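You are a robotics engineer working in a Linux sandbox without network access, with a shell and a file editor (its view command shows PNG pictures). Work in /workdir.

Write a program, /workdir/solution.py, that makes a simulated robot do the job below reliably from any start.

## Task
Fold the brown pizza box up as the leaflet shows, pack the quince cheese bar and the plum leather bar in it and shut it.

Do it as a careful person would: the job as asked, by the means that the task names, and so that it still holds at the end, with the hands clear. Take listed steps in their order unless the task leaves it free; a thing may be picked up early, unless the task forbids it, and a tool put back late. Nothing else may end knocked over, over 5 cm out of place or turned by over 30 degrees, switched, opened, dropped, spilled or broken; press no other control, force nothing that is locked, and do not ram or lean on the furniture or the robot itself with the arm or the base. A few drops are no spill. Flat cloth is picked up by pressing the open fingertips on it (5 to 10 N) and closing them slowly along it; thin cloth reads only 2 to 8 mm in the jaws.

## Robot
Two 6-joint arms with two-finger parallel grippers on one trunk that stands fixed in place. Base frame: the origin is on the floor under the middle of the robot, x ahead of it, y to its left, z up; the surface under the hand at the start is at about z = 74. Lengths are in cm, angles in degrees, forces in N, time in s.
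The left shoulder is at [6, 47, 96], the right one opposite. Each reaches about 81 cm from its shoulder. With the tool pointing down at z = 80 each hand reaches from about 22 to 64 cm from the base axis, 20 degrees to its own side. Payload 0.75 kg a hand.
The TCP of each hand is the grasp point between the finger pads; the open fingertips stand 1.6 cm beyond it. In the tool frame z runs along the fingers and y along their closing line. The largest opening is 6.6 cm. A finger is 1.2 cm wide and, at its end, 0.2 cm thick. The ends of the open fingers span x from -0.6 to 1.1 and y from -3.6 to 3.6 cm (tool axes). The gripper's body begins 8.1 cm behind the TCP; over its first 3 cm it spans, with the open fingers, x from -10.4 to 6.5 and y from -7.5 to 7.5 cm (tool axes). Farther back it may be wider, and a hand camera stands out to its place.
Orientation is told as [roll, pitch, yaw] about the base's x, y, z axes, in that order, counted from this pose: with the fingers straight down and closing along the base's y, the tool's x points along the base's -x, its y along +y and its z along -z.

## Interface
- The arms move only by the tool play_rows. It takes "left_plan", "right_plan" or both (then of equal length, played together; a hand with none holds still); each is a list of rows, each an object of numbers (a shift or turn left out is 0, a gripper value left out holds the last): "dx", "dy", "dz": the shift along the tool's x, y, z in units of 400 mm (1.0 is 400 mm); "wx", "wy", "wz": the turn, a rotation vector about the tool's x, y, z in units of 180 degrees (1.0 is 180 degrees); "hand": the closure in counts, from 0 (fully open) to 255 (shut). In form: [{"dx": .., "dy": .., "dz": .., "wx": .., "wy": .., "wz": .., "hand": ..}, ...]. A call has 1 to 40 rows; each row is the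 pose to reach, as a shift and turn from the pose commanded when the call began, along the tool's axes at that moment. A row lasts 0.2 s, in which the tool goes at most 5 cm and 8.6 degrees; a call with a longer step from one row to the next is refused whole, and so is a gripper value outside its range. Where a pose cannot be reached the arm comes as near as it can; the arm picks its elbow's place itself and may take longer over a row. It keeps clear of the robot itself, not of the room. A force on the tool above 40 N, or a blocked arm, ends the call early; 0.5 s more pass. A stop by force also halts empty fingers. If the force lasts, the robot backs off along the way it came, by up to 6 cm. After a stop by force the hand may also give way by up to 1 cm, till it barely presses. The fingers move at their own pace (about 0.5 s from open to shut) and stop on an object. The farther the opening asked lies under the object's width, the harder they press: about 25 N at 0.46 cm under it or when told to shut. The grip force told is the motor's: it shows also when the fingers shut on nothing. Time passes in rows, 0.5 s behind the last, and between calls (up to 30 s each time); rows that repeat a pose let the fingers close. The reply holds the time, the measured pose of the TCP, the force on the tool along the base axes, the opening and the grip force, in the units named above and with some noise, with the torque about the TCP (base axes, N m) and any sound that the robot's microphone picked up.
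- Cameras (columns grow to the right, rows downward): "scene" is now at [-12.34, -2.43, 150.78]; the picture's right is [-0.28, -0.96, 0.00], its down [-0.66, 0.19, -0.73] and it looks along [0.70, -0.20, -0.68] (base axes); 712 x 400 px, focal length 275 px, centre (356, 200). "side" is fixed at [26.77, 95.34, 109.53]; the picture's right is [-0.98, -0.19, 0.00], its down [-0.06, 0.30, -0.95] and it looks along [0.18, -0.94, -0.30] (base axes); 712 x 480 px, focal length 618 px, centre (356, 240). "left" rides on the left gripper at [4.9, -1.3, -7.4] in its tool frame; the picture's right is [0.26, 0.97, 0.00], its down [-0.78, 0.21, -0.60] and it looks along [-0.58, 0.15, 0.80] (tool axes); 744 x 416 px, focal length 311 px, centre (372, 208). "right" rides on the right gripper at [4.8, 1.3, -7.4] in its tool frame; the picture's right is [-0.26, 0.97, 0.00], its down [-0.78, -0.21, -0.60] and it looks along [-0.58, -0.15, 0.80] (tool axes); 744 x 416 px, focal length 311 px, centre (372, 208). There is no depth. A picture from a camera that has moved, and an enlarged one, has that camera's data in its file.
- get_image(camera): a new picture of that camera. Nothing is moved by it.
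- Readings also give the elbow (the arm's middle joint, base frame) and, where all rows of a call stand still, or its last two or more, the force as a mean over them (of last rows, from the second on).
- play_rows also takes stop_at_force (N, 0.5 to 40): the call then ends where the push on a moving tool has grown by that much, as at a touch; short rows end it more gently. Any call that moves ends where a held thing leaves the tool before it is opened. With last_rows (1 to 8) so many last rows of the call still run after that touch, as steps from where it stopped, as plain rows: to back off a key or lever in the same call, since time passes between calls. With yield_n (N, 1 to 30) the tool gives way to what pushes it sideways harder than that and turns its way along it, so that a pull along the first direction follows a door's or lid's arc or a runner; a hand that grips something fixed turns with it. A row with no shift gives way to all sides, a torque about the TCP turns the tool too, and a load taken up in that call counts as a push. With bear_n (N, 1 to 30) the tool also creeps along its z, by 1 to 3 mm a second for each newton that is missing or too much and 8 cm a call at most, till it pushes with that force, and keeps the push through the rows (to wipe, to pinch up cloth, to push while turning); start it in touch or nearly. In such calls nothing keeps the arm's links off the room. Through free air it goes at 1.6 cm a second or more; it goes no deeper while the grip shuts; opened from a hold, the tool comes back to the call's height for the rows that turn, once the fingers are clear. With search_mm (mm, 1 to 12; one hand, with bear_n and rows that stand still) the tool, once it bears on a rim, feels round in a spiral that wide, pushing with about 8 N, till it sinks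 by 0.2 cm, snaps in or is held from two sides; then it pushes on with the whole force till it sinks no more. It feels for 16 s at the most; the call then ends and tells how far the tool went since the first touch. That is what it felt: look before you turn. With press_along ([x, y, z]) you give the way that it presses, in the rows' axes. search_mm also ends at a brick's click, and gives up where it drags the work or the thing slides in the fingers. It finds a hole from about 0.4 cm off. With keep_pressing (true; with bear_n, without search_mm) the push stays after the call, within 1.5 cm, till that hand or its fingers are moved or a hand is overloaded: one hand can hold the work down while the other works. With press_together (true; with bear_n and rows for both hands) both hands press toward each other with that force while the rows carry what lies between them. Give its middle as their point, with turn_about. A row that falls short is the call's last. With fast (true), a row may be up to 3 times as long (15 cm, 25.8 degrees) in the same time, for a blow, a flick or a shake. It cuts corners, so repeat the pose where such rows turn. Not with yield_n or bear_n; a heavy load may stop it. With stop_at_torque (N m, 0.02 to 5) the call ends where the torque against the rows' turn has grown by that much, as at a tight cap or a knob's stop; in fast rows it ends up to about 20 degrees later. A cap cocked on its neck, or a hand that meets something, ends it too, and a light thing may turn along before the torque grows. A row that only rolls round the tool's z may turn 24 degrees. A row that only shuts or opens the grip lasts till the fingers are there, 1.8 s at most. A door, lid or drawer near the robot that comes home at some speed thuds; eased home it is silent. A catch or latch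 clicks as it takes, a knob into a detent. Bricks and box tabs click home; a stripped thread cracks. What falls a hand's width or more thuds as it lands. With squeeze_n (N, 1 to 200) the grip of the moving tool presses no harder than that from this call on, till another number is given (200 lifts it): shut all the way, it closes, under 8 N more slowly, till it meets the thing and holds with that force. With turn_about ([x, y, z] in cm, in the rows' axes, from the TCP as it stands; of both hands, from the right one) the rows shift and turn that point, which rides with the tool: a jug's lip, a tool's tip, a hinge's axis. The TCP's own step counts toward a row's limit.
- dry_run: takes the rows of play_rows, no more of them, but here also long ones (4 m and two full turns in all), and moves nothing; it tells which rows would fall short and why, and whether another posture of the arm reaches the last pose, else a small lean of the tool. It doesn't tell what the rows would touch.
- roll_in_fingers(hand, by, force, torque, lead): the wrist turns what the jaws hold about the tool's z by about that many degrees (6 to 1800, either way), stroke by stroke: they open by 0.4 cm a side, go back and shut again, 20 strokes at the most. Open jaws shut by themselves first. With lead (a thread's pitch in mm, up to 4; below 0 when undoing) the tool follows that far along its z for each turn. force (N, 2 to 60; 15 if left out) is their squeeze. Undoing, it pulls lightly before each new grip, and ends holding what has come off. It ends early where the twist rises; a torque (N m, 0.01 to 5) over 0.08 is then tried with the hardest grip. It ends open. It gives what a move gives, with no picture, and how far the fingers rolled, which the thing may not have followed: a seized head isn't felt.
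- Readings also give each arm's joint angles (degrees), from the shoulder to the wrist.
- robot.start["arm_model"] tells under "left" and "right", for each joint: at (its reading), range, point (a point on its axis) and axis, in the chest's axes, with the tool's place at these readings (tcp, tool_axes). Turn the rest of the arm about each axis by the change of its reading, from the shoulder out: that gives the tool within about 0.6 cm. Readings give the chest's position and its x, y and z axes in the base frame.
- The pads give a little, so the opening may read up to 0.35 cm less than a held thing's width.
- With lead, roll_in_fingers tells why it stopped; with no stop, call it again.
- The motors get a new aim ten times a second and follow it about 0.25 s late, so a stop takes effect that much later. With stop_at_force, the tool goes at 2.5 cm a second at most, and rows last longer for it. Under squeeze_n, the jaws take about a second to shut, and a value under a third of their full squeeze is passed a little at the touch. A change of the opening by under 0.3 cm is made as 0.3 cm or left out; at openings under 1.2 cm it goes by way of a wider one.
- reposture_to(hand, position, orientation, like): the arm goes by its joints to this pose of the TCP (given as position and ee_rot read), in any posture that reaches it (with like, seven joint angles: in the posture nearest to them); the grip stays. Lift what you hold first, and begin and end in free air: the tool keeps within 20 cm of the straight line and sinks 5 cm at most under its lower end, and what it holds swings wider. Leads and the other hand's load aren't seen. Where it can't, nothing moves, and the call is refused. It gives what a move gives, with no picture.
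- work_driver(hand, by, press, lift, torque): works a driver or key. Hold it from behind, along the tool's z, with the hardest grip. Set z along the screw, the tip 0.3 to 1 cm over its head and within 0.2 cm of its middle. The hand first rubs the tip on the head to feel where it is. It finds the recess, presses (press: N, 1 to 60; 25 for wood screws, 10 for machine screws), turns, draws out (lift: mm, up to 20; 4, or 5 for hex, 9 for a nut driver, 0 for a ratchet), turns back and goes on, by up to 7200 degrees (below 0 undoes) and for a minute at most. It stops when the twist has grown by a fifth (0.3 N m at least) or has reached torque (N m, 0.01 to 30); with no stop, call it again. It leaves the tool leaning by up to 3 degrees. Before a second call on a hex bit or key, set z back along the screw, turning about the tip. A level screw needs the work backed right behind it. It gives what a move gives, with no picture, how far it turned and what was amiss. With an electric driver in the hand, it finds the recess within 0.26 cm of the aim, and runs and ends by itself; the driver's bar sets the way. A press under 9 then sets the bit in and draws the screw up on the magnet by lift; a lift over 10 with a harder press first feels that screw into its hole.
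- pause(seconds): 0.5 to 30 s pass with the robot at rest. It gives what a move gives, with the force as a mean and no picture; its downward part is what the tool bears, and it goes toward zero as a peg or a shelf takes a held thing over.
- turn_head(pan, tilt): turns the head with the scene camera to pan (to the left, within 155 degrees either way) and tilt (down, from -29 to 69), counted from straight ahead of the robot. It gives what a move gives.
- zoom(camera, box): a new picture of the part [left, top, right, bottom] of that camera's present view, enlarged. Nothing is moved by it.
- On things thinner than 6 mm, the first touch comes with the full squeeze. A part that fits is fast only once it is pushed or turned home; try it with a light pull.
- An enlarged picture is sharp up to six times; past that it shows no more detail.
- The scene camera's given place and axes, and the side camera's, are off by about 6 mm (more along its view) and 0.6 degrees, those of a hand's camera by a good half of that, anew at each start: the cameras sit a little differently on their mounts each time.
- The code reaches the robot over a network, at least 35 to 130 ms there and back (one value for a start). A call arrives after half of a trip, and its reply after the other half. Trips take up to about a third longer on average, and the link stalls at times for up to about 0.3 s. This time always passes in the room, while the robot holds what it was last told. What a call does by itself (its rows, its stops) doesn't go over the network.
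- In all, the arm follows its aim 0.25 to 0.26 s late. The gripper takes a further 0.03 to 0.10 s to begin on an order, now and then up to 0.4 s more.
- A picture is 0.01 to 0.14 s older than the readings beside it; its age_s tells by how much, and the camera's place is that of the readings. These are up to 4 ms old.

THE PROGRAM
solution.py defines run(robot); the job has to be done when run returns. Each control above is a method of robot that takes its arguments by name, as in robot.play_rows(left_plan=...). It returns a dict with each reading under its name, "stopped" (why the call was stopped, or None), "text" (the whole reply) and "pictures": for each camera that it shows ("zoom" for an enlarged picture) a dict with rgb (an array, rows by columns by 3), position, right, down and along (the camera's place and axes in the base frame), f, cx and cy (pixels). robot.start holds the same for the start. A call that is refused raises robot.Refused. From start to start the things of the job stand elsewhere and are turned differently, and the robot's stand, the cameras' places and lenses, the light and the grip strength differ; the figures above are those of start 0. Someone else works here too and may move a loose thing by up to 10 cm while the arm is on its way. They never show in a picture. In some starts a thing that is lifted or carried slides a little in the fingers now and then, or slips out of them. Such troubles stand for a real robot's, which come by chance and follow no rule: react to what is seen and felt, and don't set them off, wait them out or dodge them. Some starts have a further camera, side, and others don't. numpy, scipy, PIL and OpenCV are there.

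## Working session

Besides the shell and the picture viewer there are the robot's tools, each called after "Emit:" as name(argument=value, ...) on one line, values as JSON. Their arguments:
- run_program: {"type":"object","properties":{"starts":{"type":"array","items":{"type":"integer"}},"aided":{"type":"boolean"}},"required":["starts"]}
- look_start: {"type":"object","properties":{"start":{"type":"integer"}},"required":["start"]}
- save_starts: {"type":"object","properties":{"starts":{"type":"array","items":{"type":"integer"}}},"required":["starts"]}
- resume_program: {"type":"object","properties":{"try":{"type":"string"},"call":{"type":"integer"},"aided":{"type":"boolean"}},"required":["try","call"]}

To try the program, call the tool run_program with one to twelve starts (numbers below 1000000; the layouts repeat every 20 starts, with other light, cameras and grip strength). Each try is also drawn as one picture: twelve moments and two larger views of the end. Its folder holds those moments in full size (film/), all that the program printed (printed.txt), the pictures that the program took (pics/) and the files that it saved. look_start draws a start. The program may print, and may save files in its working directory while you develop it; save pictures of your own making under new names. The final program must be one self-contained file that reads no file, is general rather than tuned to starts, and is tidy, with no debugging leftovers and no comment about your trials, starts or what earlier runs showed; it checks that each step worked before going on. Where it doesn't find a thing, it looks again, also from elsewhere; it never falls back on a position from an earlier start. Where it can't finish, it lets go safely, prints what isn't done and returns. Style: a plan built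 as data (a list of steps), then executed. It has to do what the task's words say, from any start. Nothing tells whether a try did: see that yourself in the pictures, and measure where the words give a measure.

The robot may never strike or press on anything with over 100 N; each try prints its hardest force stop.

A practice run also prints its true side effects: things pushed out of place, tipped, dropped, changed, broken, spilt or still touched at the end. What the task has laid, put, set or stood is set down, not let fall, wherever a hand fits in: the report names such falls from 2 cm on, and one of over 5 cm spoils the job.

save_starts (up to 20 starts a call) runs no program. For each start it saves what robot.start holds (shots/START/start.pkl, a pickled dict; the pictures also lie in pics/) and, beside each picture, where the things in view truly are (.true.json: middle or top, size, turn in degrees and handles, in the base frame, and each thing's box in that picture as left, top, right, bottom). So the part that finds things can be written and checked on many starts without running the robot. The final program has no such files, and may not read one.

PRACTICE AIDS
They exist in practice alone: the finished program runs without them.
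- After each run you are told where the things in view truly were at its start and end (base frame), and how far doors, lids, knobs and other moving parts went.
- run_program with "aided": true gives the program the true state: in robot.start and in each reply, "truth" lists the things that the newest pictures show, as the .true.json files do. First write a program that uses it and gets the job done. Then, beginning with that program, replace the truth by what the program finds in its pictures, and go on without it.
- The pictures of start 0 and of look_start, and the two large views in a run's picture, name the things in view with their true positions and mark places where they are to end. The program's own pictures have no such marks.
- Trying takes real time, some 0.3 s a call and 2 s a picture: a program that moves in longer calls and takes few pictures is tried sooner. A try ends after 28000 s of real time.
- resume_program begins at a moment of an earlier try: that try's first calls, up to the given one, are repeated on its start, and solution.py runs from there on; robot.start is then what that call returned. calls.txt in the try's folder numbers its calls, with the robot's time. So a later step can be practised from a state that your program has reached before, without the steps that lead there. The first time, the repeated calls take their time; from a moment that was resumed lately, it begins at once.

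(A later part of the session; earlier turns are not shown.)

```bash
cd /workdir && ls -la . dev runs && cat dev/lib0.py
```

```text
.:
total 48
drwxr-xr-x  9 agent agent 4096 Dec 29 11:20 .
drwxr-xr-x 22 root  root  4096 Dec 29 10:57 ..
drwxr-xr-x  2 agent agent 4096 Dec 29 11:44 __pycache__
drwxr-xr-x  2 agent agent 4096 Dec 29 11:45 dev
drwxr-xr-x  2 agent agent 4096 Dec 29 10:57 pics
drwxr-xr-x 13 agent agent 4096 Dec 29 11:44 runs
drwxr-xr-x 22 agent agent 4096 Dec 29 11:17 shots
-rw-r--r--  1 agent agent 7906 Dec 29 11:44 solution.py
drwxr-xr-x  3 agent agent 4096 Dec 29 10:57 start0
drwxr-xr-x  2 agent agent 4096 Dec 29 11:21 tmp

dev:
total 76
drwxr-xr-x 2 agent agent 4096 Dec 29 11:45 .
drwxr-xr-x 9 agent agent 4096 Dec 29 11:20 ..
-rw-r--r-- 1 agent agent  708 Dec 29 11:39 an1.py
-rw-r--r-- 1 agent agent 1873 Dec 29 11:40 an2.py
-rw-r--r-- 1 agent agent 2455 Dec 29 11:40 an3.py
-rw-r--r-- 1 agent agent 3203 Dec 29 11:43 an4.py
-rw-r--r-- 1 agent agent  848 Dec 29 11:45 an5.py
-rw-r--r-- 1 agent agent  973 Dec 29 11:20 e1.py
-rw-r--r-- 1 agent agent  871 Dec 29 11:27 e2.py
-rw-r--r-- 1 agent agent  891 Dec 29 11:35 e3.py
-rw-r--r-- 1 agent agent 1323 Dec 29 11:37 e4.py
-rw-r--r-- 1 agent agent 1112 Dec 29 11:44 e5.py
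-rw-r--r-- 1 agent agent 1226 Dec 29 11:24 kin.py
-rw-r--r-- 1 agent agent 6794 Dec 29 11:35 lib0.py
-rw-r--r-- 1 agent agent   88 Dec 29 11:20 mk.sh
-rw-r--r-- 1 agent agent  537 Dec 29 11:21 mont.py
-rw-r--r-- 1 agent agent 1241 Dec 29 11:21 rect.py
-rw-r--r-- 1 agent agent 2683 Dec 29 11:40 vis0.py

runs:
total 52
drwxr-xr-x 13 agent agent 4096 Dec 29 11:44 .
drwxr-xr-x  9 agent agent 4096 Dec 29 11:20 ..
drwxr-xr-x  4 agent agent 4096 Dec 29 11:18 002_start0
drwxr-xr-x  4 agent agent 4096 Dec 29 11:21 003_start0
drwxr-xr-x  4 agent agent 4096 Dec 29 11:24 004_start7
drwxr-xr-x  4 agent agent 4096 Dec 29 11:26 005_start7
drwxr-xr-x  4 agent agent 4096 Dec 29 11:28 006_start7
drwxr-xr-x  4 agent agent 4096 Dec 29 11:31 007_start7
drwxr-xr-x  4 agent agent 4096 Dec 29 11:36 008_start13
drwxr-xr-x  4 agent agent 4096 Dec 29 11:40 009_start4
drwxr-xr-x  4 agent agent 4096 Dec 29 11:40 009_start5
drwxr-xr-x  4 agent agent 4096 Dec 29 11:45 010_start10
drwxr-xr-x  4 agent agent 4096 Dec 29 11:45 010_start16
import numpy as np, json, time, cv2, pickle
from scipy.spatial.transform import Rotation as Rot, Slerp
np.set_printoptions(precision=2,suppress=True,linewidth=200)
R0=np.diag([-1.,1,-1])
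A=lambda *a: np.array(a,float)
def Rof(e): return Rot.from_euler('xyz',e,degrees=True).as_matrix()@R0
def Eof(R): return Rot.from_matrix(R@R0.T).as_euler('xyz',degrees=True)
def rot(axis,deg):
    axis=np.array(axis,float); return Rot.from_rotvec(axis/np.linalg.norm(axis)*np.radians(deg)).as_matrix()
X,Y,Z=np.eye(3)
F0=lambda a:','.join(f'{x:.0f}' for x in a)
F1=lambda a:','.join(f'{x:.1f}' for x in a)
F2=lambda a:','.join(f'{x:.2f}' for x in a)
def proj(p,P):
    d=np.array(P,float)-p['position']
    return np.stack([p['cx']+p['f']*(d@p['right'])/(d@p['along']),p['cy']+p['f']*(d@p['down'])/(d@p['along'])],-1)
SIDE={'left':-1.,'right':1.}
LO=A(-175,-104,2,-175,-105,-175); HI=A(175,70,178,175,126,175)
L1=np.hypot(30,6); OFF=np.degrees(np.arctan2(6,30)); L2=30.; L3=20.
MT=np.array([[0,0,1.],[0,1,0],[-1,0,0]])
def shoulder(h): return A(6,-47*SIDE[h],96)
def fk(h,q,full=False):
    s=SIDE[h]; R=rot(Z,s*q[0]); e=shoulder(h)+R@rot(Y,q[1]+OFF)@Z*L1
    R=R@rot(Y,q[1]+q[2]-90); w=e+R@X*L2
    R=R@rot(X,s*q[3])@rot(Y,q[4])@rot(X,s*q[5])
    out=w+R@X*L3,R@MT
    return out+(e,w) if full else out
def ik(h,p,R,near=None):
    s=SIDE[h]; d=p-R[:,2]*L3-shoulder(h); D=np.linalg.norm(d)
    if D>L1+L2-.05: return None
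    az=np.degrees(np.arctan2(d[1],d[0])); el=np.degrees(np.arctan2(d[2],np.hypot(d[0],d[1])))
    a=np.degrees(np.arccos((L1*L1+D*D-L2*L2)/(2*L1*D))); c=np.degrees(np.arccos((L2*L2+D*D-L1*L1)/(2*L2*D)))
    q1=90-el-a-OFF; pitch=c-el
    M=(rot(Z,az)@rot(Y,pitch)).T@R@MT.T
    r,b,t=Rot.from_matrix(M).as_euler('XYX',degrees=True)
    wrap=lambda x:(x+180)%360-180
    c=[A(s*az,q1,pitch+90-q1,s*r,b,s*t),A(s*az,q1,pitch+90-q1,wrap(s*r+180),-b,wrap(s*t+180))]
    if near is None: return c[0]
    return min(c,key=lambda q:np.abs(q-near).sum())
def margin(q): return -99 if q is None else min((q-LO).min(),(HI-q).min())
class Bot:
    def __init__(s,robot):
        s.r=robot; s.last=robot.start; s.cmd={}; s.n=0; s.log=[]
        for h in ('left','right'): s.sync(h)
        s.pics=dict(robot.start.get('pictures',{}))
    def pose(s,h): return np.array(s.last[h+'_position']),Rof(s.last[h+'_ee_rot'])
    def sync(s,h): s.cmd[h]=s.pose(h)
    def call(s,name,**k):
        r=getattr(s.r,name)(**k); s.n+=1
        if 'left_position' in r: s.last=r
        if 'truth' in r: s.truth={t['name'].replace('brown pizza box ',''):t for t in r['truth']}
        return r
    def rows(s,h,path):
        p0,Rr=s.cmd[h]; out=[]
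        for p,R,g in path:
            d=Rr.T@(p-p0)/40; w=Rot.from_matrix(Rr.T@R).as_rotvec()/np.pi
            row=dict(dx=d[0],dy=d[1],dz=d[2],wx=w[0],wy=w[1],wz=w[2])
            if g is not None: row['hand']=g
            out.append({k:float(v) for k,v in row.items()})
        return out
    def play(s,paths,**k):
        n=max(len(p) for p in paths.values())
        paths={h:p+[p[-1]]*(n-len(p)) for h,p in paths.items()}
        for i in range(0,n,40):
            r=s.call('play_rows',**{h+'_plan':s.rows(h,p[i:i+40]) for h,p in paths.items()},**k)
            s.log.append(({h:(ik(h,*s.cmd[h],s.q(h)),[ik(h,p[0],p[1],s.q(h)) for p in paths[h][i:i+40]]) for h in paths},{k:v for k,v in r.items() if k not in('pictures',)}))
            extra=[l for l in r['text'].split('\n') if not l.startswith(('stop','time_s','left_','right_','chest','head','left joints','right joints'))]
            if extra: print('  TEXT',extra)
            if r['stopped'] or any('short' in l for l in extra):
                print('  STOP',str(r['stopped'])[:90])
                for h in paths: s.sync(h)
                return r
            for h,p in paths.items(): s.cmd[h]=p[i:i+40][-1][:2]
        return r
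    def line(s,h,ways,step=4.,turn=8.,start=None):
        p0,Ra=start or s.cmd[h]; out=[]
        for w in ways:
            p=np.array(w[0],float); R=w[1] if len(w)>1 and w[1] is not None else Ra; g=w[2] if len(w)>2 else None
            rv=Rot.from_matrix(Ra.T@R).as_rotvec()
            n=int(max(1,np.ceil(np.linalg.norm(p-p0)/step),np.ceil(np.degrees(np.linalg.norm(rv))/turn)))
            for i in range(1,n+1): out.append((p0+(p-p0)*i/n,Ra@Rot.from_rotvec(rv*i/n).as_matrix(),g))
            p0,Ra=p,R
        return out
    def go(s,h,*ways,step=4.,turn=8.,**k): return s.play({h:s.line(h,ways,step,turn)},**k)
    def go2(s,L,Rr,step=4.,turn=8.,**k): return s.play({'left':s.line('left',L,step,turn),'right':s.line('right',Rr,step,turn)},**k)
    def save(s): pickle.dump(s.log,open('log.pkl','wb'))
    def q(s,h): return np.delete(s.last[h+'_joint angles'],2)
    def jline(s,h,ways,step=4.,turn=8.):
        q0=ik(h,*s.cmd[h],s.q(h)); out=[]
        for p,R,g in ways:
            q1=ik(h,np.array(p,float),R); assert margin(q1)>0,(h,p,q1)
            n=int(max(1,np.abs(q1-q0).max()/turn))
            while True:
                P=[fk(h,q0+(q1-q0)*i/n) for i in range(n+1)]
                if all(np.linalg.norm(a[0]-c[0])<step and np.degrees(Rot.from_matrix(a[1].T@c[1]).magnitude())<turn for a,c in zip(P,P[1:])): break
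                n+=1
            out+=[(p,R,g) for p,R in P[1:]]; q0=q1
        return out
    def jgo(s,**ways): return s.play({h:s.jline(h,w) for h,w in ways.items()})
    def pic(s,c):
        p=s.call('get_image',camera=c)['pictures'][c]; s.pics[c]=p; return p
    def zoomat(s,c,P,half):
        p=s.pics[c]; u,v=proj(p,P); H,W=p['rgb'].shape[:2]
        hw=half*p['f']/((np.array(P)-p['position'])@p['along']); hh=hw*H/W
        u=np.clip(u,hw,W-hw); v=np.clip(v,hh,H-hh)
        r=s.call('zoom',camera=c,box=[int(u-hw),int(v-hh),int(u+hw),int(v+hh)])
        return r['pictures']['zoom']
    def show(s,tag,*hs,end='\n'):
        for h in hs:
            p,R=s.pose(h); cp,cR=s.cmd[h]
            print(f"[{s.n}] {tag} {h[0]} e {F2(p-cp)} re {F1(np.degrees(Rot.from_matrix(R@cR.T).as_rotvec()))} F {F0(s.last[h+'_ft_force'])}",end=end)
    def angles(s):
        ab=lambda n:''.join(w[0] for w in n.split()).upper()
        b=s.truth.get('brown pizza box')
        print(' |',' '.join(f"{ab(n)}={t['now']:.0f}" for n,t in sorted(s.truth.items()) if abs(t.get('now',0))>.6), b and F1(b['centre'])+f" {b['yaw']:.0f} {b['tilt']}")
def tool(zdir,ydir):
    z=np.array(zdir,float); z/=np.linalg.norm(z); y=np.array(ydir,float); y-=z*(y@z); y/=np.linalg.norm(y)
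    return np.stack([np.cross(y,z),y,z],1)
def lean(az,tilt,roll=0):
    "fingers lean by tilt toward azimuth az; roll 0: housing on the upper side"
    return rot(Z,az)@rot(Y,-tilt)@rot(Z,roll)@R0
def boxframe(b):
    t=b.truth['brown pizza box']; return A(*t['centre'][:2],74.),rot(Z,t['yaw']),t['yaw']
def tip(P,R,y=0.,x=.4): return np.array(P)-R@A(x,y,1.6)
```

```bash
cd /workdir && cat dev/an3.py dev/an5.py dev/vis0.py dev/an4.py dev/an2.py
```

```text
import sys,pickle; exec(open('dev/lib0.py').read()); exec(open('dev/vis0.py').read())
src=open('dev/an2.py').read(); exec(src[src.index('def true_box'):src.index('if __name__')])
from scipy.optimize import least_squares
P0,N0=outline()
def grav(h,q):
    p,R,e,w=fk(h,q,True); s=shoulder(h); rad=A(np.cos(np.radians(SIDE[h]*q[0])),np.sin(np.radians(SIDE[h]*q[0])),0)
    g=w+R[:,2]*7-R[:,0]*.7
    ms=[((s+e)/2+(e-s)*.2,.8),((e+w)/2,.75),(g,.95)]
    t2=sum(m*((c-s)@rad) for c,m in ms)*.0981; t3=sum(m*((c-e)@rad) for c,m in ms[1:])*.0981
    f=(w-e)/30; tq=np.cross(g-w,-Z)*.95*.0981
    ax=rot(f,SIDE[h]*q[3])@np.cross(Z,rad)
    return A(0,t2,t3,SIDE[h]*tq@f,tq@ax,0)
if __name__=='__main__':
 for run in sys.argv[1:]:
  recs=pickle.load(open(run+'/recs.pkl','rb'))
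  c,B=true_box(sum([r[2]['truth'] for r in recs],[]))
  P,N=c+P0@B.T,N0@B.T
  for H in SIDE:
    D=[]
    for h,pic,r in recs:
        if h!=H: continue
        x,ni,n,med,C=edge_fit(pic,P,N,radii=(60,60,40,40,25,15,8,5,4,4))
        p=A(*r[h+'_position']); R=Rof(r[h+'_ee_rot']); q=ik(h,p,R,np.delete(r[h+'_joint angles'],2))
        Rc=np.stack([pic['right'],pic['down'],pic['along']],1); m=moved(pic,x)
        D.append((q,R.T@(pic['position']-p),R.T@Rc,m['position'],np.stack([m['right'],m['down'],m['along']],1),np.linalg.cholesky(np.linalg.inv(C)).T,grav(h,q)))
    mp=np.mean([d[1] for d in D],0); mR=Rot.from_matrix([d[2] for d in D]).mean().as_matrix()
    for name,sig in (('offs',[3]*6+[.3]*3+[.4]*3+[1e-4]*4+[1e-4]*6),('sag',[3]*6+[.3]*3+[.4]*3+[.3,.3,1,1]+[1e-4]*6),('base',[3]*6+[.3]*3+[.4]*3+[.3,.3,1,1]+[.5]*6)):
        sig=np.array(sig)
        def res(y,raw=False):
            x=y*sig; out=[]
            for q,_,_,pc,Rc,L,g in D:
                p,R=fk(H,q+x[:6]+g*np.r_[0,x[12:16],0])
                Rb=Rot.from_rotvec(np.radians(x[19:22])).as_matrix(); p=Rb@(p-c)+c+x[16:19]; R=Rb@R
                e=np.r_[p+R@(mp+x[6:9])-pc,np.degrees(Rot.from_matrix(R@Rot.from_rotvec(np.radians(x[9:12])).as_matrix()@mR@Rc.T).as_rotvec())]
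                out.append(e if raw else L@e)
            return np.array(out) if raw else np.r_[np.ravel(out),y]
        s=least_squares(res,np.zeros(22),loss='soft_l1'); x=s.x*sig
        good=[np.trace(np.linalg.inv(d[5].T@d[5])[:3,:3])<.12 for d in D]
        print(run[-1],H[0],name,f'cost {s.cost:.0f}','dq',F1(x[:6]),'mount',F2(x[6:12]),'sag',F2(x[12:16]),'base',F2(x[16:]),'rms',F2(np.sqrt((res(s.x,True)[good]**2).mean(0))))
import sys,pickle; exec(open('dev/lib0.py').read())
src=open('dev/an3.py').read(); exec(src[src.index('def grav'):src.index('if __name__')])
for run in sys.argv[1:]:
    D=pickle.load(open(run+'/id.pkl','rb'))
    for H in SIDE:
      for N in (8,3):
        d=[x for x in D if x[0]==H and x[3]==N]; e=np.array([(x[4]+x[5])/2-x[1] for x in d]); sg=np.array([x[2] for x in d]); g=np.array([grav(H,x[1]) for x in d])
        print(run[-2:],H[0],N,end=' ')
        for j in range(6):
            if j in (1,2):
                M=np.stack([g[:,j],-sg[:,j]*abs(g[:,j])],1)
            else: M=np.stack([g[:,j] if j in (3,4) else sg[:,j]*0+1,-sg[:,j]],1)
            c=np.linalg.lstsq(M,e[:,j],rcond=None)[0]; print(f'| {c[0]:.3f} {c[1]:.3f} ({np.std(e[:,j]-M@c):.2f})',end=' ')
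        print()
print(g.round(1)[::2].T); print(e.round(2).T); print(sg.T)
HALF=[(0,-20.7),(2.75,-20.7),(2.9,-21.02),(6.0,-21.02),(6.15,-20.7),(7.55,-20.7),(7.85,-15.14),(7.85,-14.5),(8.15,-14.5),None,(8.45,-14.2),(12.75,-14.2),(13.75,-12.2),(13.75,-8.32),None,(13.95,-8.32),(13.95,8.32),None,(13.75,8.32),(13.75,12.2),(12.75,14.2),(8.45,14.2),None,(7.75,15.1),(8.6,15.3),(9.7,15.95),(10.6,16.95),(11.45,18.2),(12.6,20.4),(12.6,28.1),(7.75,29.9),None,(7.2,30.7),(6.0,35.65),(0,35.65)]
def outline(step=.5):
    P=[];N=[]
    for a,b in zip(HALF,HALF[1:]):
        if a is None or b is None: continue
        a,b=A(*a),A(*b); L=np.linalg.norm(b-a)
        if L<1: continue
        t=(b-a)/L
        for s in np.linspace(.25,L-.25,max(2,int(L/step))):
            p=a+t*s
            for m in (1,-1): P.append((m*p[0],p[1],0)); N.append((m*t[1],-t[0],0))
    return np.array(P),np.array(N)
def cardness(rgb):
    f=cv2.GaussianBlur(rgb.astype(np.float32),(0,0),.7)
    return f[...,0]-f[...,2],f.sum(2)/3
def samp(im,q): return cv2.remap(im,(q[...,0]-.5).astype(np.float32),(q[...,1]-.5).astype(np.float32),cv2.INTER_LINEAR,borderValue=0)
def moved(p,x):
    R=Rot.from_rotvec(np.radians(x[3:6])).as_matrix()
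    return dict(p,position=p['position']+x[:3],right=R@p['right'],down=R@p['down'],along=R@p['along'])
def edge_fit(pic,P,N,sig=(2,2,2,5,5,5),radii=(40,40,25,15,8,5,4,4),x0=None):
    c,l=cardness(pic['rgb']); x=np.zeros(6) if x0 is None else x0.copy(); H,Wd=c.shape
    for rad in radii:
        p=moved(pic,x)
        Q=P+np.where(((p['position']-P)*N).sum(1)>0,0.02,.28)[:,None]*Z
        q=proj(p,Q); t=proj(p,Q+np.cross(Z,N)*.05)-q; n=np.stack([t[:,1],-t[:,0]],1); n/=np.linalg.norm(n,axis=1)[:,None]
        n*=np.sign(((proj(p,Q+N*.05)-q)*n).sum(1))[:,None]
        ok=((Q-p['position'])@p['along']>2)&(q[:,0]>3)&(q[:,0]<Wd-3)&(q[:,1]>3)&(q[:,1]<H-3)
        Q,q,n=Q[ok],q[ok],n[ok]
        s=np.arange(-rad-5,rad+6)
        pr=samp(c,q[:,None]+n[:,None]*s[None,:,None])
        k=np.arange(5,len(s)-6)
        cross=(pr[:,k]>0)&(pr[:,k+1]<=0)&(pr[:,k-5]>12)&(pr[:,k+5]<-10)
        d=s[k]+pr[:,k]/np.maximum(pr[:,k]-pr[:,k+1],1e-3)
        d=np.where(cross,d,1e3); d=d[np.arange(len(d)),np.abs(d).argmin(1)]
        ok=d<900; Q,n=Q[ok],n[ok]; tgt=q[ok]+n*d[ok,None]
        res=lambda x:((proj(moved(pic,x),Q)-tgt)*n).sum(1)
        for it in range(4):
            r=res(x); J=np.stack([(res(x+e*1e-3)-r)/1e-3 for e in np.eye(6)],1)
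            sc=max(rad/5,.6); w=1/(1+(r/sc)**2)/sc**2/4
            Hh=J.T@(J*w[:,None])+np.diag(1/np.array(sig,float)**2)
            x=x-np.linalg.solve(Hh,J.T@(w*r)+x/np.array(sig,float)**2)
    r=res(x)
    return x,int((np.abs(r)<1.5).sum()),len(r),np.median(np.abs(r)) if len(r) else 9,np.linalg.inv(Hh)
import sys,pickle; exec(open('dev/lib0.py').read()); exec(open('dev/vis0.py').read())
from scipy.optimize import least_squares
def nominal(h):
    s=SIDE[h]; al=A(-.5772,-.1528*s,.8022); al/=np.linalg.norm(al); r=np.cross(al,Z)*-1; r/=np.linalg.norm(r); r*=np.sign(r[1])
    return dict(position=A(4.89,1.26*s,-7.44),right=r,down=np.cross(al,r),along=al,f=310.6,cx=372,cy=208)
for run in ():
  for H in SIDE:
    D=[]
    for h,pic,r in pickle.load(open(run+'/recs.pkl','rb')):
        if h==H:
            R=Rof(r[h+'_ee_rot']); D.append(np.r_[R.T@(pic['position']-r[h+'_position']),R.T@pic['along'],R.T@pic['right']])
    print(H,np.mean(D,0).round(4).tolist(),np.std(D,0).round(3).tolist())
G0=A(1.1,3.35,.2,.36,0,-.1,.53,1.6)
def fingers(g):
    xt,w,ki,sy,sx,xb,sb,z=g; t=.17; P=[];T=[];O=[]
    for s in (1,-1):
        for d in np.linspace(.3,2.7,12): P.append((xt+sx*d,s*(w+t+sy*d),z-d)); T.append((sx,s*sy,-1)); O.append((1,0,0))
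        for x in np.linspace(.2,.8,8): P.append((xt+(xb-xt)*x,s*w,z)); T.append((1,0,0)); O.append((0,-s,0))
        for d in np.linspace(.3,2.7,12): P.append((xb-sb*d,s*(w+ki*d),z-d)); T.append((-sb,s*ki,-1)); O.append((0,-s,0))
    return np.array(P),np.array(T),np.array(O,float)
def norm2(p,P,T,O):
    q=proj(p,P); t=proj(p,P+T*.05)-q; n=np.stack([t[:,1],-t[:,0]],1); n/=np.linalg.norm(n,axis=1)[:,None]
    return q,n*np.sign(((proj(p,P+O*.05)-q)*n).sum(1))[:,None]
data=[]
for i in range(20):
    d=pickle.load(open(f'shots/{i}/start.pkl','rb'))
    for h in SIDE:
        cam=nominal(h); cam['f']=d['pictures'][h]['f']; l=np.log(cardness(d['pictures'][h]['rgb'])[1]+15)
        data.append([i,h,cam,l,np.zeros(6)])
g=A(1.05,3.3,.08,.42,.17,-.1,.45,1.6)
for rnd in range(4):
    P,T,O=fingers(g); obs=[]
    for e in data:
        i,h,cam,l,x=e
        if rnd==0:
            best=[]
            for dx in np.arange(-1.2,1.3,.1):
                for dy in np.arange(-1.2,1.3,.1):
                    for dz in np.arange(-1.2,1.3,.3):
                        x=np.r_[cam['right']*dx+cam['down']*dy+cam['along']*dz,0,0,0]
                        q,n=norm2(dict(cam,position=cam['position']+x[:3]),P[::2],T[::2],O[::2]); v=samp(l,np.stack([q+n*3,q-n*3]))
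                        best.append((np.clip(v[0]-v[1],-.5,.5).mean(),*x))
            e[4]=x=np.array(max(best)[1:])
        q,n=norm2(moved(cam,x),P,T,O); rad=(7,5,3,3)[rnd]; s=np.arange(-rad,rad+.1,.25)
        pr=np.exp(samp(l,q[:,None]+n[:,None]*(s[None,:,None]+.75)))-np.exp(samp(l,q[:,None]+n[:,None]*(s[None,:,None]-.75)))
        obs.append((q+n*s[pr.argmax(1)][:,None],n,pr.max(1)>8))
    def res(y):
        g=np.r_[y[:7],1.6]; P=fingers(g)[0]; out=[]
        for k,(e,(tg,n,ok)) in enumerate(zip(data,obs)):
            x=y[7+6*k:13+6*k]; out+= [((proj(moved(e[2],x),P)-tg)*n).sum(1)*ok/.5,x/[.4,.4,.4,.35,.35,.35]]
        return np.concatenate(out)
    s=least_squares(res,np.r_[g[:7],np.ravel([e[4] for e in data])],loss='soft_l1',max_nfev=8); g=np.r_[s.x[:7],1.6]
    for k,e in enumerate(data): e[4]=s.x[7+6*k:13+6*k]
    print(g.round(3).tolist(),s.cost,np.median(abs(s.fun)))
Xs=np.array([e[4] for e in data]); print(Xs.mean(0),Xs.std(0))
for e in data[8:12]: print(e[0],e[1],F2(e[4]))
import sys,pickle; exec(open('dev/lib0.py').read()); exec(open('dev/vis0.py').read())
def true_box(T):
    T={t['name'].replace('brown pizza box ',''):t for t in T}
    M={'brown pizza box':(0,0),'back wall':(0,11.57),'front wall':(0,-11.57),'inner wall':(0,-18.02),'left back ear':(-11.05,11.26),'left front ear':(-11.05,-11.26),'right back ear':(11.05,11.26),'right front ear':(11.05,-11.26),'left side':(-11.06,0),'right side':(11.06,0),'lid':(0,22.63),'wall top':(0,-14.81),'left lid wing':(-9.95,22.98),'right lid wing':(9.95,22.98)}
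    n=[k for k in M if k in T]; a=np.array([complex(*M[k]) for k in n]); b=np.array([complex(*T[k]['centre'][:2]) for k in n])
    r=((b-b.mean())*(a-a.mean()).conj()).sum(); r/=abs(r); c=b.mean()-r*a.mean()
    return A(c.real,c.imag,74),rot(Z,np.degrees(np.angle(r)))
if __name__=='__main__':
 P0,N0=outline()
 for run in sys.argv[1:]:
  recs=pickle.load(open(run+'/recs.pkl','rb')); ims=[]; out=[]
  c,B=true_box(sum([r[2]['truth'] for r in recs],[]))
  P,N=c+P0@B.T,N0@B.T
  for h,pic,r in recs:
    x,ni,n,med,C=edge_fit(pic,P,N,radii=(60,60,40,40,25,15,8,5,4,4))
    p=A(*r[h+'_position']); R=Rof(r[h+'_ee_rot']); t=p+R@A(.4,0,1.6)
    D=Rot.from_rotvec(np.radians(x[3:])).as_matrix(); t2=pic['position']+x[:3]+D@(t-pic['position'])
    q=np.delete(r[h+'_joint angles'],2)
    print(h[0],ni,n,f'{med:.2f}','tip',F2(t2-t).ljust(18),'rot',F1(x[3:]).ljust(15),'tool',F1(R.T@x[3:]).ljust(15),F0(q),'sd',F2(np.sqrt(np.diag(C))[:3]))
    out.append((h,q,p,R,t2,D@R,ni,n,med))
    im=pic['rgb'][:,:,::-1].copy()
    for u in proj(moved(pic,x),P+Z*.15):
        if abs(u).max()<2000: cv2.circle(im,(int(u[0]),int(u[1])),2,(0,0,255),-1)
    ims.append(cv2.resize(im,(372,208),interpolation=cv2.INTER_AREA))
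  pickle.dump(out,open(run+'/fit.pkl','wb'))
  cv2.imwrite('tmp/a.png',np.vstack([np.hstack(ims[k:k+4]) for k in range(0,36,4)]))
```

View /workdir/start0/pics/000_scene.png

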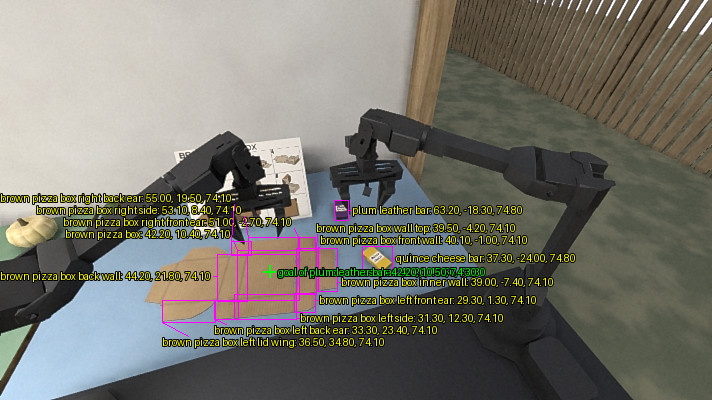

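View /workdir/start0/pics/000_side.png

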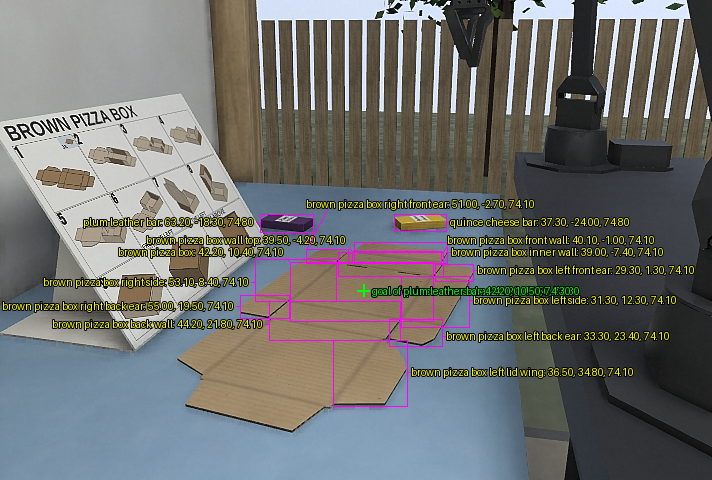

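```bash
cd /workdir && sed -i "s/src.index('if __name__')\])/src.rindex('if __name__')])/" dev/an5.py && python3 dev/an5.py runs/010* ; cat dev/e5.py dev/e4.py; cat shots/0/pics/*scene*.true.json | head -c 3500; ls tmp pics
```

```text
10 l 8 | -0.045 0.159 (0.09) | 0.151 0.110 (0.10) | 0.115 0.108 (0.13) | 1.499 -0.123 (0.96) | 0.049 0.198 (0.19) | -0.460 0.267 (1.00) 
10 l 3 | -0.007 0.122 (0.13) | 0.156 0.124 (0.14) | 0.082 0.130 (0.20) | 2.478 0.031 (0.98) | 0.801 0.171 (0.20) | -0.606 0.326 (0.93) 
10 r 8 | -0.015 0.168 (0.10) | 0.162 0.115 (0.11) | 0.093 0.093 (0.13) | 0.001 0.193 (0.53) | 0.460 0.151 (0.11) | -0.006 0.284 (0.59) 
10 r 3 | -0.033 0.123 (0.15) | 0.156 0.106 (0.16) | 0.081 0.103 (0.24) | 0.653 0.168 (0.26) | 0.930 0.069 (0.15) | -0.043 0.012 (0.36) 
16 l 8 | -0.052 0.157 (0.16) | 0.148 0.104 (0.18) | 0.110 0.092 (0.18) | 2.462 0.446 (1.25) | 0.301 0.289 (0.15) | -0.542 -0.617 (1.07) 
16 l 3 | 0.038 0.085 (0.15) | 0.167 0.119 (0.16) | 0.079 0.128 (0.27) | 1.064 0.027 (1.34) | 0.278 0.242 (0.30) | -0.448 0.301 (1.35) 
16 r 8 | -0.027 0.130 (0.11) | 0.161 0.095 (0.17) | 0.103 0.130 (0.23) | -0.003 0.138 (0.25) | 0.620 0.130 (0.21) | -0.026 0.056 (0.33) 
16 r 3 | -0.061 0.103 (0.18) | 0.140 0.112 (0.19) | 0.125 0.127 (0.27) | 0.669 0.131 (0.40) | 0.403 0.229 (0.23) | -0.134 0.260 (0.44) 
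[[ 0.   0.   0.   0.   0.   0.   0.   0. ]
 [ 5.9  5.9  6.5  7.   5.8  7.4  5.4  6.9]
 [ 2.8  3.   3.9  3.3  2.4  3.3  3.3  4. ]
 [ 0.  -0.   0.1 -0.   0.1  0.2  0.3  0. ]
 [ 0.2  0.1  0.4  0.  -0.2  0.1 -0.1  0.4]
 [ 0.   0.   0.   0.   0.   0.   0.   0. ]]
[[ 0.12 -0.    0.18 -0.32 -0.24 -0.44 -0.09  0.31 -0.05  0.17  0.01 -0.29 -0.01 -0.32  0.   -0.02]
 [ 0.35  1.54  0.14  1.19  1.44 -0.28  0.28  1.66  0.19  1.72  0.15  1.81  1.6   0.39  1.77  0.26]
 [-0.19  0.35  0.12  1.25  0.87  0.46 -0.13  0.93  0.12  0.59  1.32  0.12 -0.39  0.93  0.75 -0.16]
 [ 0.26  0.11 -0.01  0.36  0.38  0.89 -0.27  0.45 -0.41  0.72  0.13  0.13  0.34 -0.71 -0.31  0.5 ]
 [-0.25  0.85  0.06 -0.44  0.17 -0.09  0.16 -0.2  -0.05  0.14 -0.63  0.07 -0.22 -0.06  0.08  0.58]
 [-0.58  0.17  0.14 -0.5  -0.42 -1.01 -0.12  0.3   0.59 -0.82  0.31 -0.7  -0.3   0.83  0.29 -0.33]]
[[-1  1 -1  1  1 -1  1 -1  1 -1 -1  1 -1  1  1 -1]
 [ 1 -1  1 -1 -1  1  1 -1  1 -1  1 -1 -1  1 -1  1]
 [ 1 -1  1 -1 -1  1  1 -1  1 -1 -1  1  1 -1 -1  1]
 [ 1 -1  1 -1  1 -1  1 -1 -1  1 -1  1 -1  1  1 -1]
 [ 1 -1 -1  1 -1  1 -1  1  1 -1  1 -1  1 -1  1 -1]
 [ 1 -1 -1  1  1 -1  1 -1 -1  1 -1  1  1 -1  1 -1]]
def run(robot):
    b=Bot(robot); rng=np.random.default_rng(2); out=[]
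    for h in SIDE:
        p=A(32,-35*SIDE[h],100); r=b.call('reposture_to',hand=h,position=list(p),orientation=[0,0,0],like=list(np.insert(ik(h,p,R0),2,0))); b.cmd[h]=(p,R0); b.show('rep',h); print(r['time_s'])
    for k in range(8):
        Q={}
        for h in SIDE:
            while True:
                P=A(rng.uniform(32,46),-SIDE[h]*rng.uniform(14,25),rng.uniform(84,92)); R=lean(SIDE[h]*rng.uniform(0,70),rng.uniform(0,45),rng.uniform(-60,60))
                q=ik(h,P,R)
                if margin(q)>15 and (P+R@A(-10.4,0,-10))[0]<54 and abs((P+R@A(-10.4,0,-10))[1])>8: break
            Q[h]=q
        b.jgo(**{h:[fk(h,Q[h])+(255,)] for h in SIDE})
        for m in range(4):
            sg=rng.choice([-1,1],6) if m%2==0 else -sg
            n=(8,8,3,3)[m]
            r=b.play({h:[fk(h,Q[h]+sg*3.5*(i+1)/n)+(None,) for i in range(n)] for h in SIDE})
            for h in SIDE:
                Q[h]=Q[h]+sg*3.5; out.append((h,Q[h],sg,n,ik(h,*b.pose(h),b.q(h)),b.q(h),r[h+'_ft_force']))
    pickle.dump(out,open('id.pkl','wb'))
def run(robot):
    b=Bot(robot); b.call('pause',seconds=.5)
    c,B,yaw=boxframe(b); W=lambda u,v,z=0: c+B@A(u,v,z)
    rng=np.random.default_rng(1)
    park={'left':(A(32,42,100),lean(-20,0)),'right':(A(32,-42,100),lean(20,0))}
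    b.jgo(left=[park['left']+(255,)],right=[park['right']+(255,)])
    recs=[]
    for h in ('left','right'):
        s=SIDE[h]; n=0
        while n<14:
            P=A(rng.uniform(32,42),rng.uniform(-10,10),rng.uniform(79,86))
            R=lean(s*rng.uniform(20,90),rng.uniform(0,45),rng.uniform(-100,100))
            p=tip(P,R); q=ik(h,p,R)
            if margin(q)<15 or (p+R@A(-10.4,0,-10))[0]<23 or (p+R@A(-10.4,0,-10))[2]<78: continue
            cam=p+R@A(4.9,0,-7.4); d=R@A(-.58,0,.8); g=cam+d*(74-cam[2])/d[2]
            g=B.T@(g-c)
            if d[2]>-.6 or abs(g[0])>12 or abs(g[1])>18: continue
            n+=1
            b.jgo(**{h:[(p,R,255)]}); pic=b.pic(h); recs.append((h,pic,dict(b.last,pictures=None)))
            if n%3==0:
                for k in range(6):
                    d=rng.normal(size=3); d*=(.4,1,2.5)[k%3]/np.linalg.norm(d)
                    b.go(h,(b.cmd[h][0]+d,R),step=1.5)
                pic=b.pic(h); recs.append((h,pic,dict(b.last,pictures=None)))
        b.jgo(**{h:[park[h]+(255,)]})
    pickle.dump(recs,open('recs.pkl','wb'))
    b.save()
{"time_s": 0.0, "things": [{"name": "brown pizza box", "centre": [42.2, 10.4, 74.1], "size": [16.3, 17.3, 0.3], "yaw": -10.0, "tilt": 0, "foot_top_z": [74.0, 74.3], "box": [237, 250, 299, 300]}, {"name": "quince cheese bar", "centre": [37.3, -24.0, 74.8], "size": [4.6, 9.5, 1.7], "yaw": -64.0, "tilt": 0, "foot_top_z": [74.0, 75.7], "box": [362, 246, 392, 273]}, {"name": "brown pizza box inside", "top": [42.2, 10.5, 74.3], "size": [13.6, 13.6], "yaw": -10.0}, {"name": "plum leather bar", "centre": [63.2, -18.3, 74.8], "size": [4.6, 9.5, 1.7], "yaw": -99.0, "tilt": 0, "foot_top_z": [74.0, 75.7], "box": [334, 200, 348, 220]}, {"name": "brown pizza box left front ear", "centre": [29.3, 1.3, 74.1], "handles":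 [[30.0, -1.2, 74.1]], "moves": "turns", "axis": [-0.98, 0.18, 0.0], "pivot": [29.7, 4.2, 74.1], "now": -0.0, "shut_open": [90.0, 0.0], "box": [294, 293, 315, 312]}, {"name": "brown pizza box left side", "centre": [31.3, 12.3, 74.1], "moves": "turns", "axis": [0.18, 0.98, 0.0], "pivot": [34.1, 11.8, 74.1], "now": -0.0, "shut_open": [90.0, 0.0], "box": [234, 294, 296, 319]}, {"name": "brown pizza box inner wall", "centre": [39.0, -7.4, 74.1], "handles": [[38.6, -9.4, 74.1]], "moves": "turns", "axis": [-0.98, 0.18, 0.0], "pivot": [39.5, -4.5, 74.1], "now": -0.0, "shut_open": [90.0, 0.0], "box": [318, 248, 337, 291]}, {"name": "brown pizza box front wall", "centre": [40.1, -1.0, 74.1], "moves": "turns", "axis": [-0.98, 0.18, 0.0], "pivot": [40.6, 1.8, 74.1], "now": -0.0, "shut_open": [90.0, 0.0], "box": [296, 248, 316, 294]}, {"name": "brown pizza box wall top", "centre": [39.5, -4.2, 74.1], "moves": "turns", "axis": [-0.98, 0.18, 0.0], "pivot": [39.6, -3.9, 74.1], "now": -0.0, "shut_open": [90.0, 0.0], "box": [316, 249, 318, 291]}, {"name": "brown pizza box left back ear", "centre": [33.3, 23.4, 74.1], "handles": [[34.8, 25.4, 74.1]], "moves": "turns", "axis": [0.98, -0.18, 0.0], "pivot": [32.7, 20.5, 74.1], "now": 0.0, "shut_open": [90.0, 0.0], "box": [214, 300, 238, 319]}, {"name": "brown pizza box back wall", "centre": [44.2, 21.8, 74.1], "moves": "turns", "axis": [0.98, -0.18, 0.0], "pivot": [43.7, 18.9, 74.1], "now": -0.0, "shut_open": [90.0, 0.0], "box": [217, 254, 247, 301]}, {"name": "brown pizza box right front ear", "centre": [51.0, -2.7, 74.1], "handles": [[50.2, -4.8, 74.1]], "moves": "turns", "axis": [-0.98, 0.18, 0.0], "pivot": [51.6, 0.2, 74.1], "now": -0.0, "shut_open": [90.0, 0.0], "box": [298, 237, 315, 250]}, {"name": "brown pizza box right side", "centre":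 [53.1, 8.4, 74.1], "moves": "turns", "axis": [-0.18, -0.98, 0.0], "pivot": [50.2, 8.9, 74.1], "now": -0.0, "shut_open": [90.0, 0.0], "box": [248, 237, 299, 254]}, {"name": "brown pizza box left lid wing", "centre": [36.5, 34.8, 74.1], "handles": [[34.8, 36.5, 74.1]], "moves": "turns", "axis": [0.18, 0.98, 0.0], "pivot": [38.6, 34.0, 74.1], "now": 0.0, "shut_open": [90.0, 0.0], "box": [162, 300, 215, 322]}, {"name": "brown pizza box right back ear", "centre": [55.0, 19.5, 74.1], "handles": [[55.0, 21.8, 74.1]], "moves": "turns", "axis": [0.98, -0.18, 0.0], "pivot": [54.6, 16.6, 74.1], "now": 0.0, "shut_open": [90.0, 0.0], "box": [231, 241, 251, 255]}]}pics:

tmp:
a.png
b.png
m_scene_0.png
m_scene_1.png
m_scene_2.png
```

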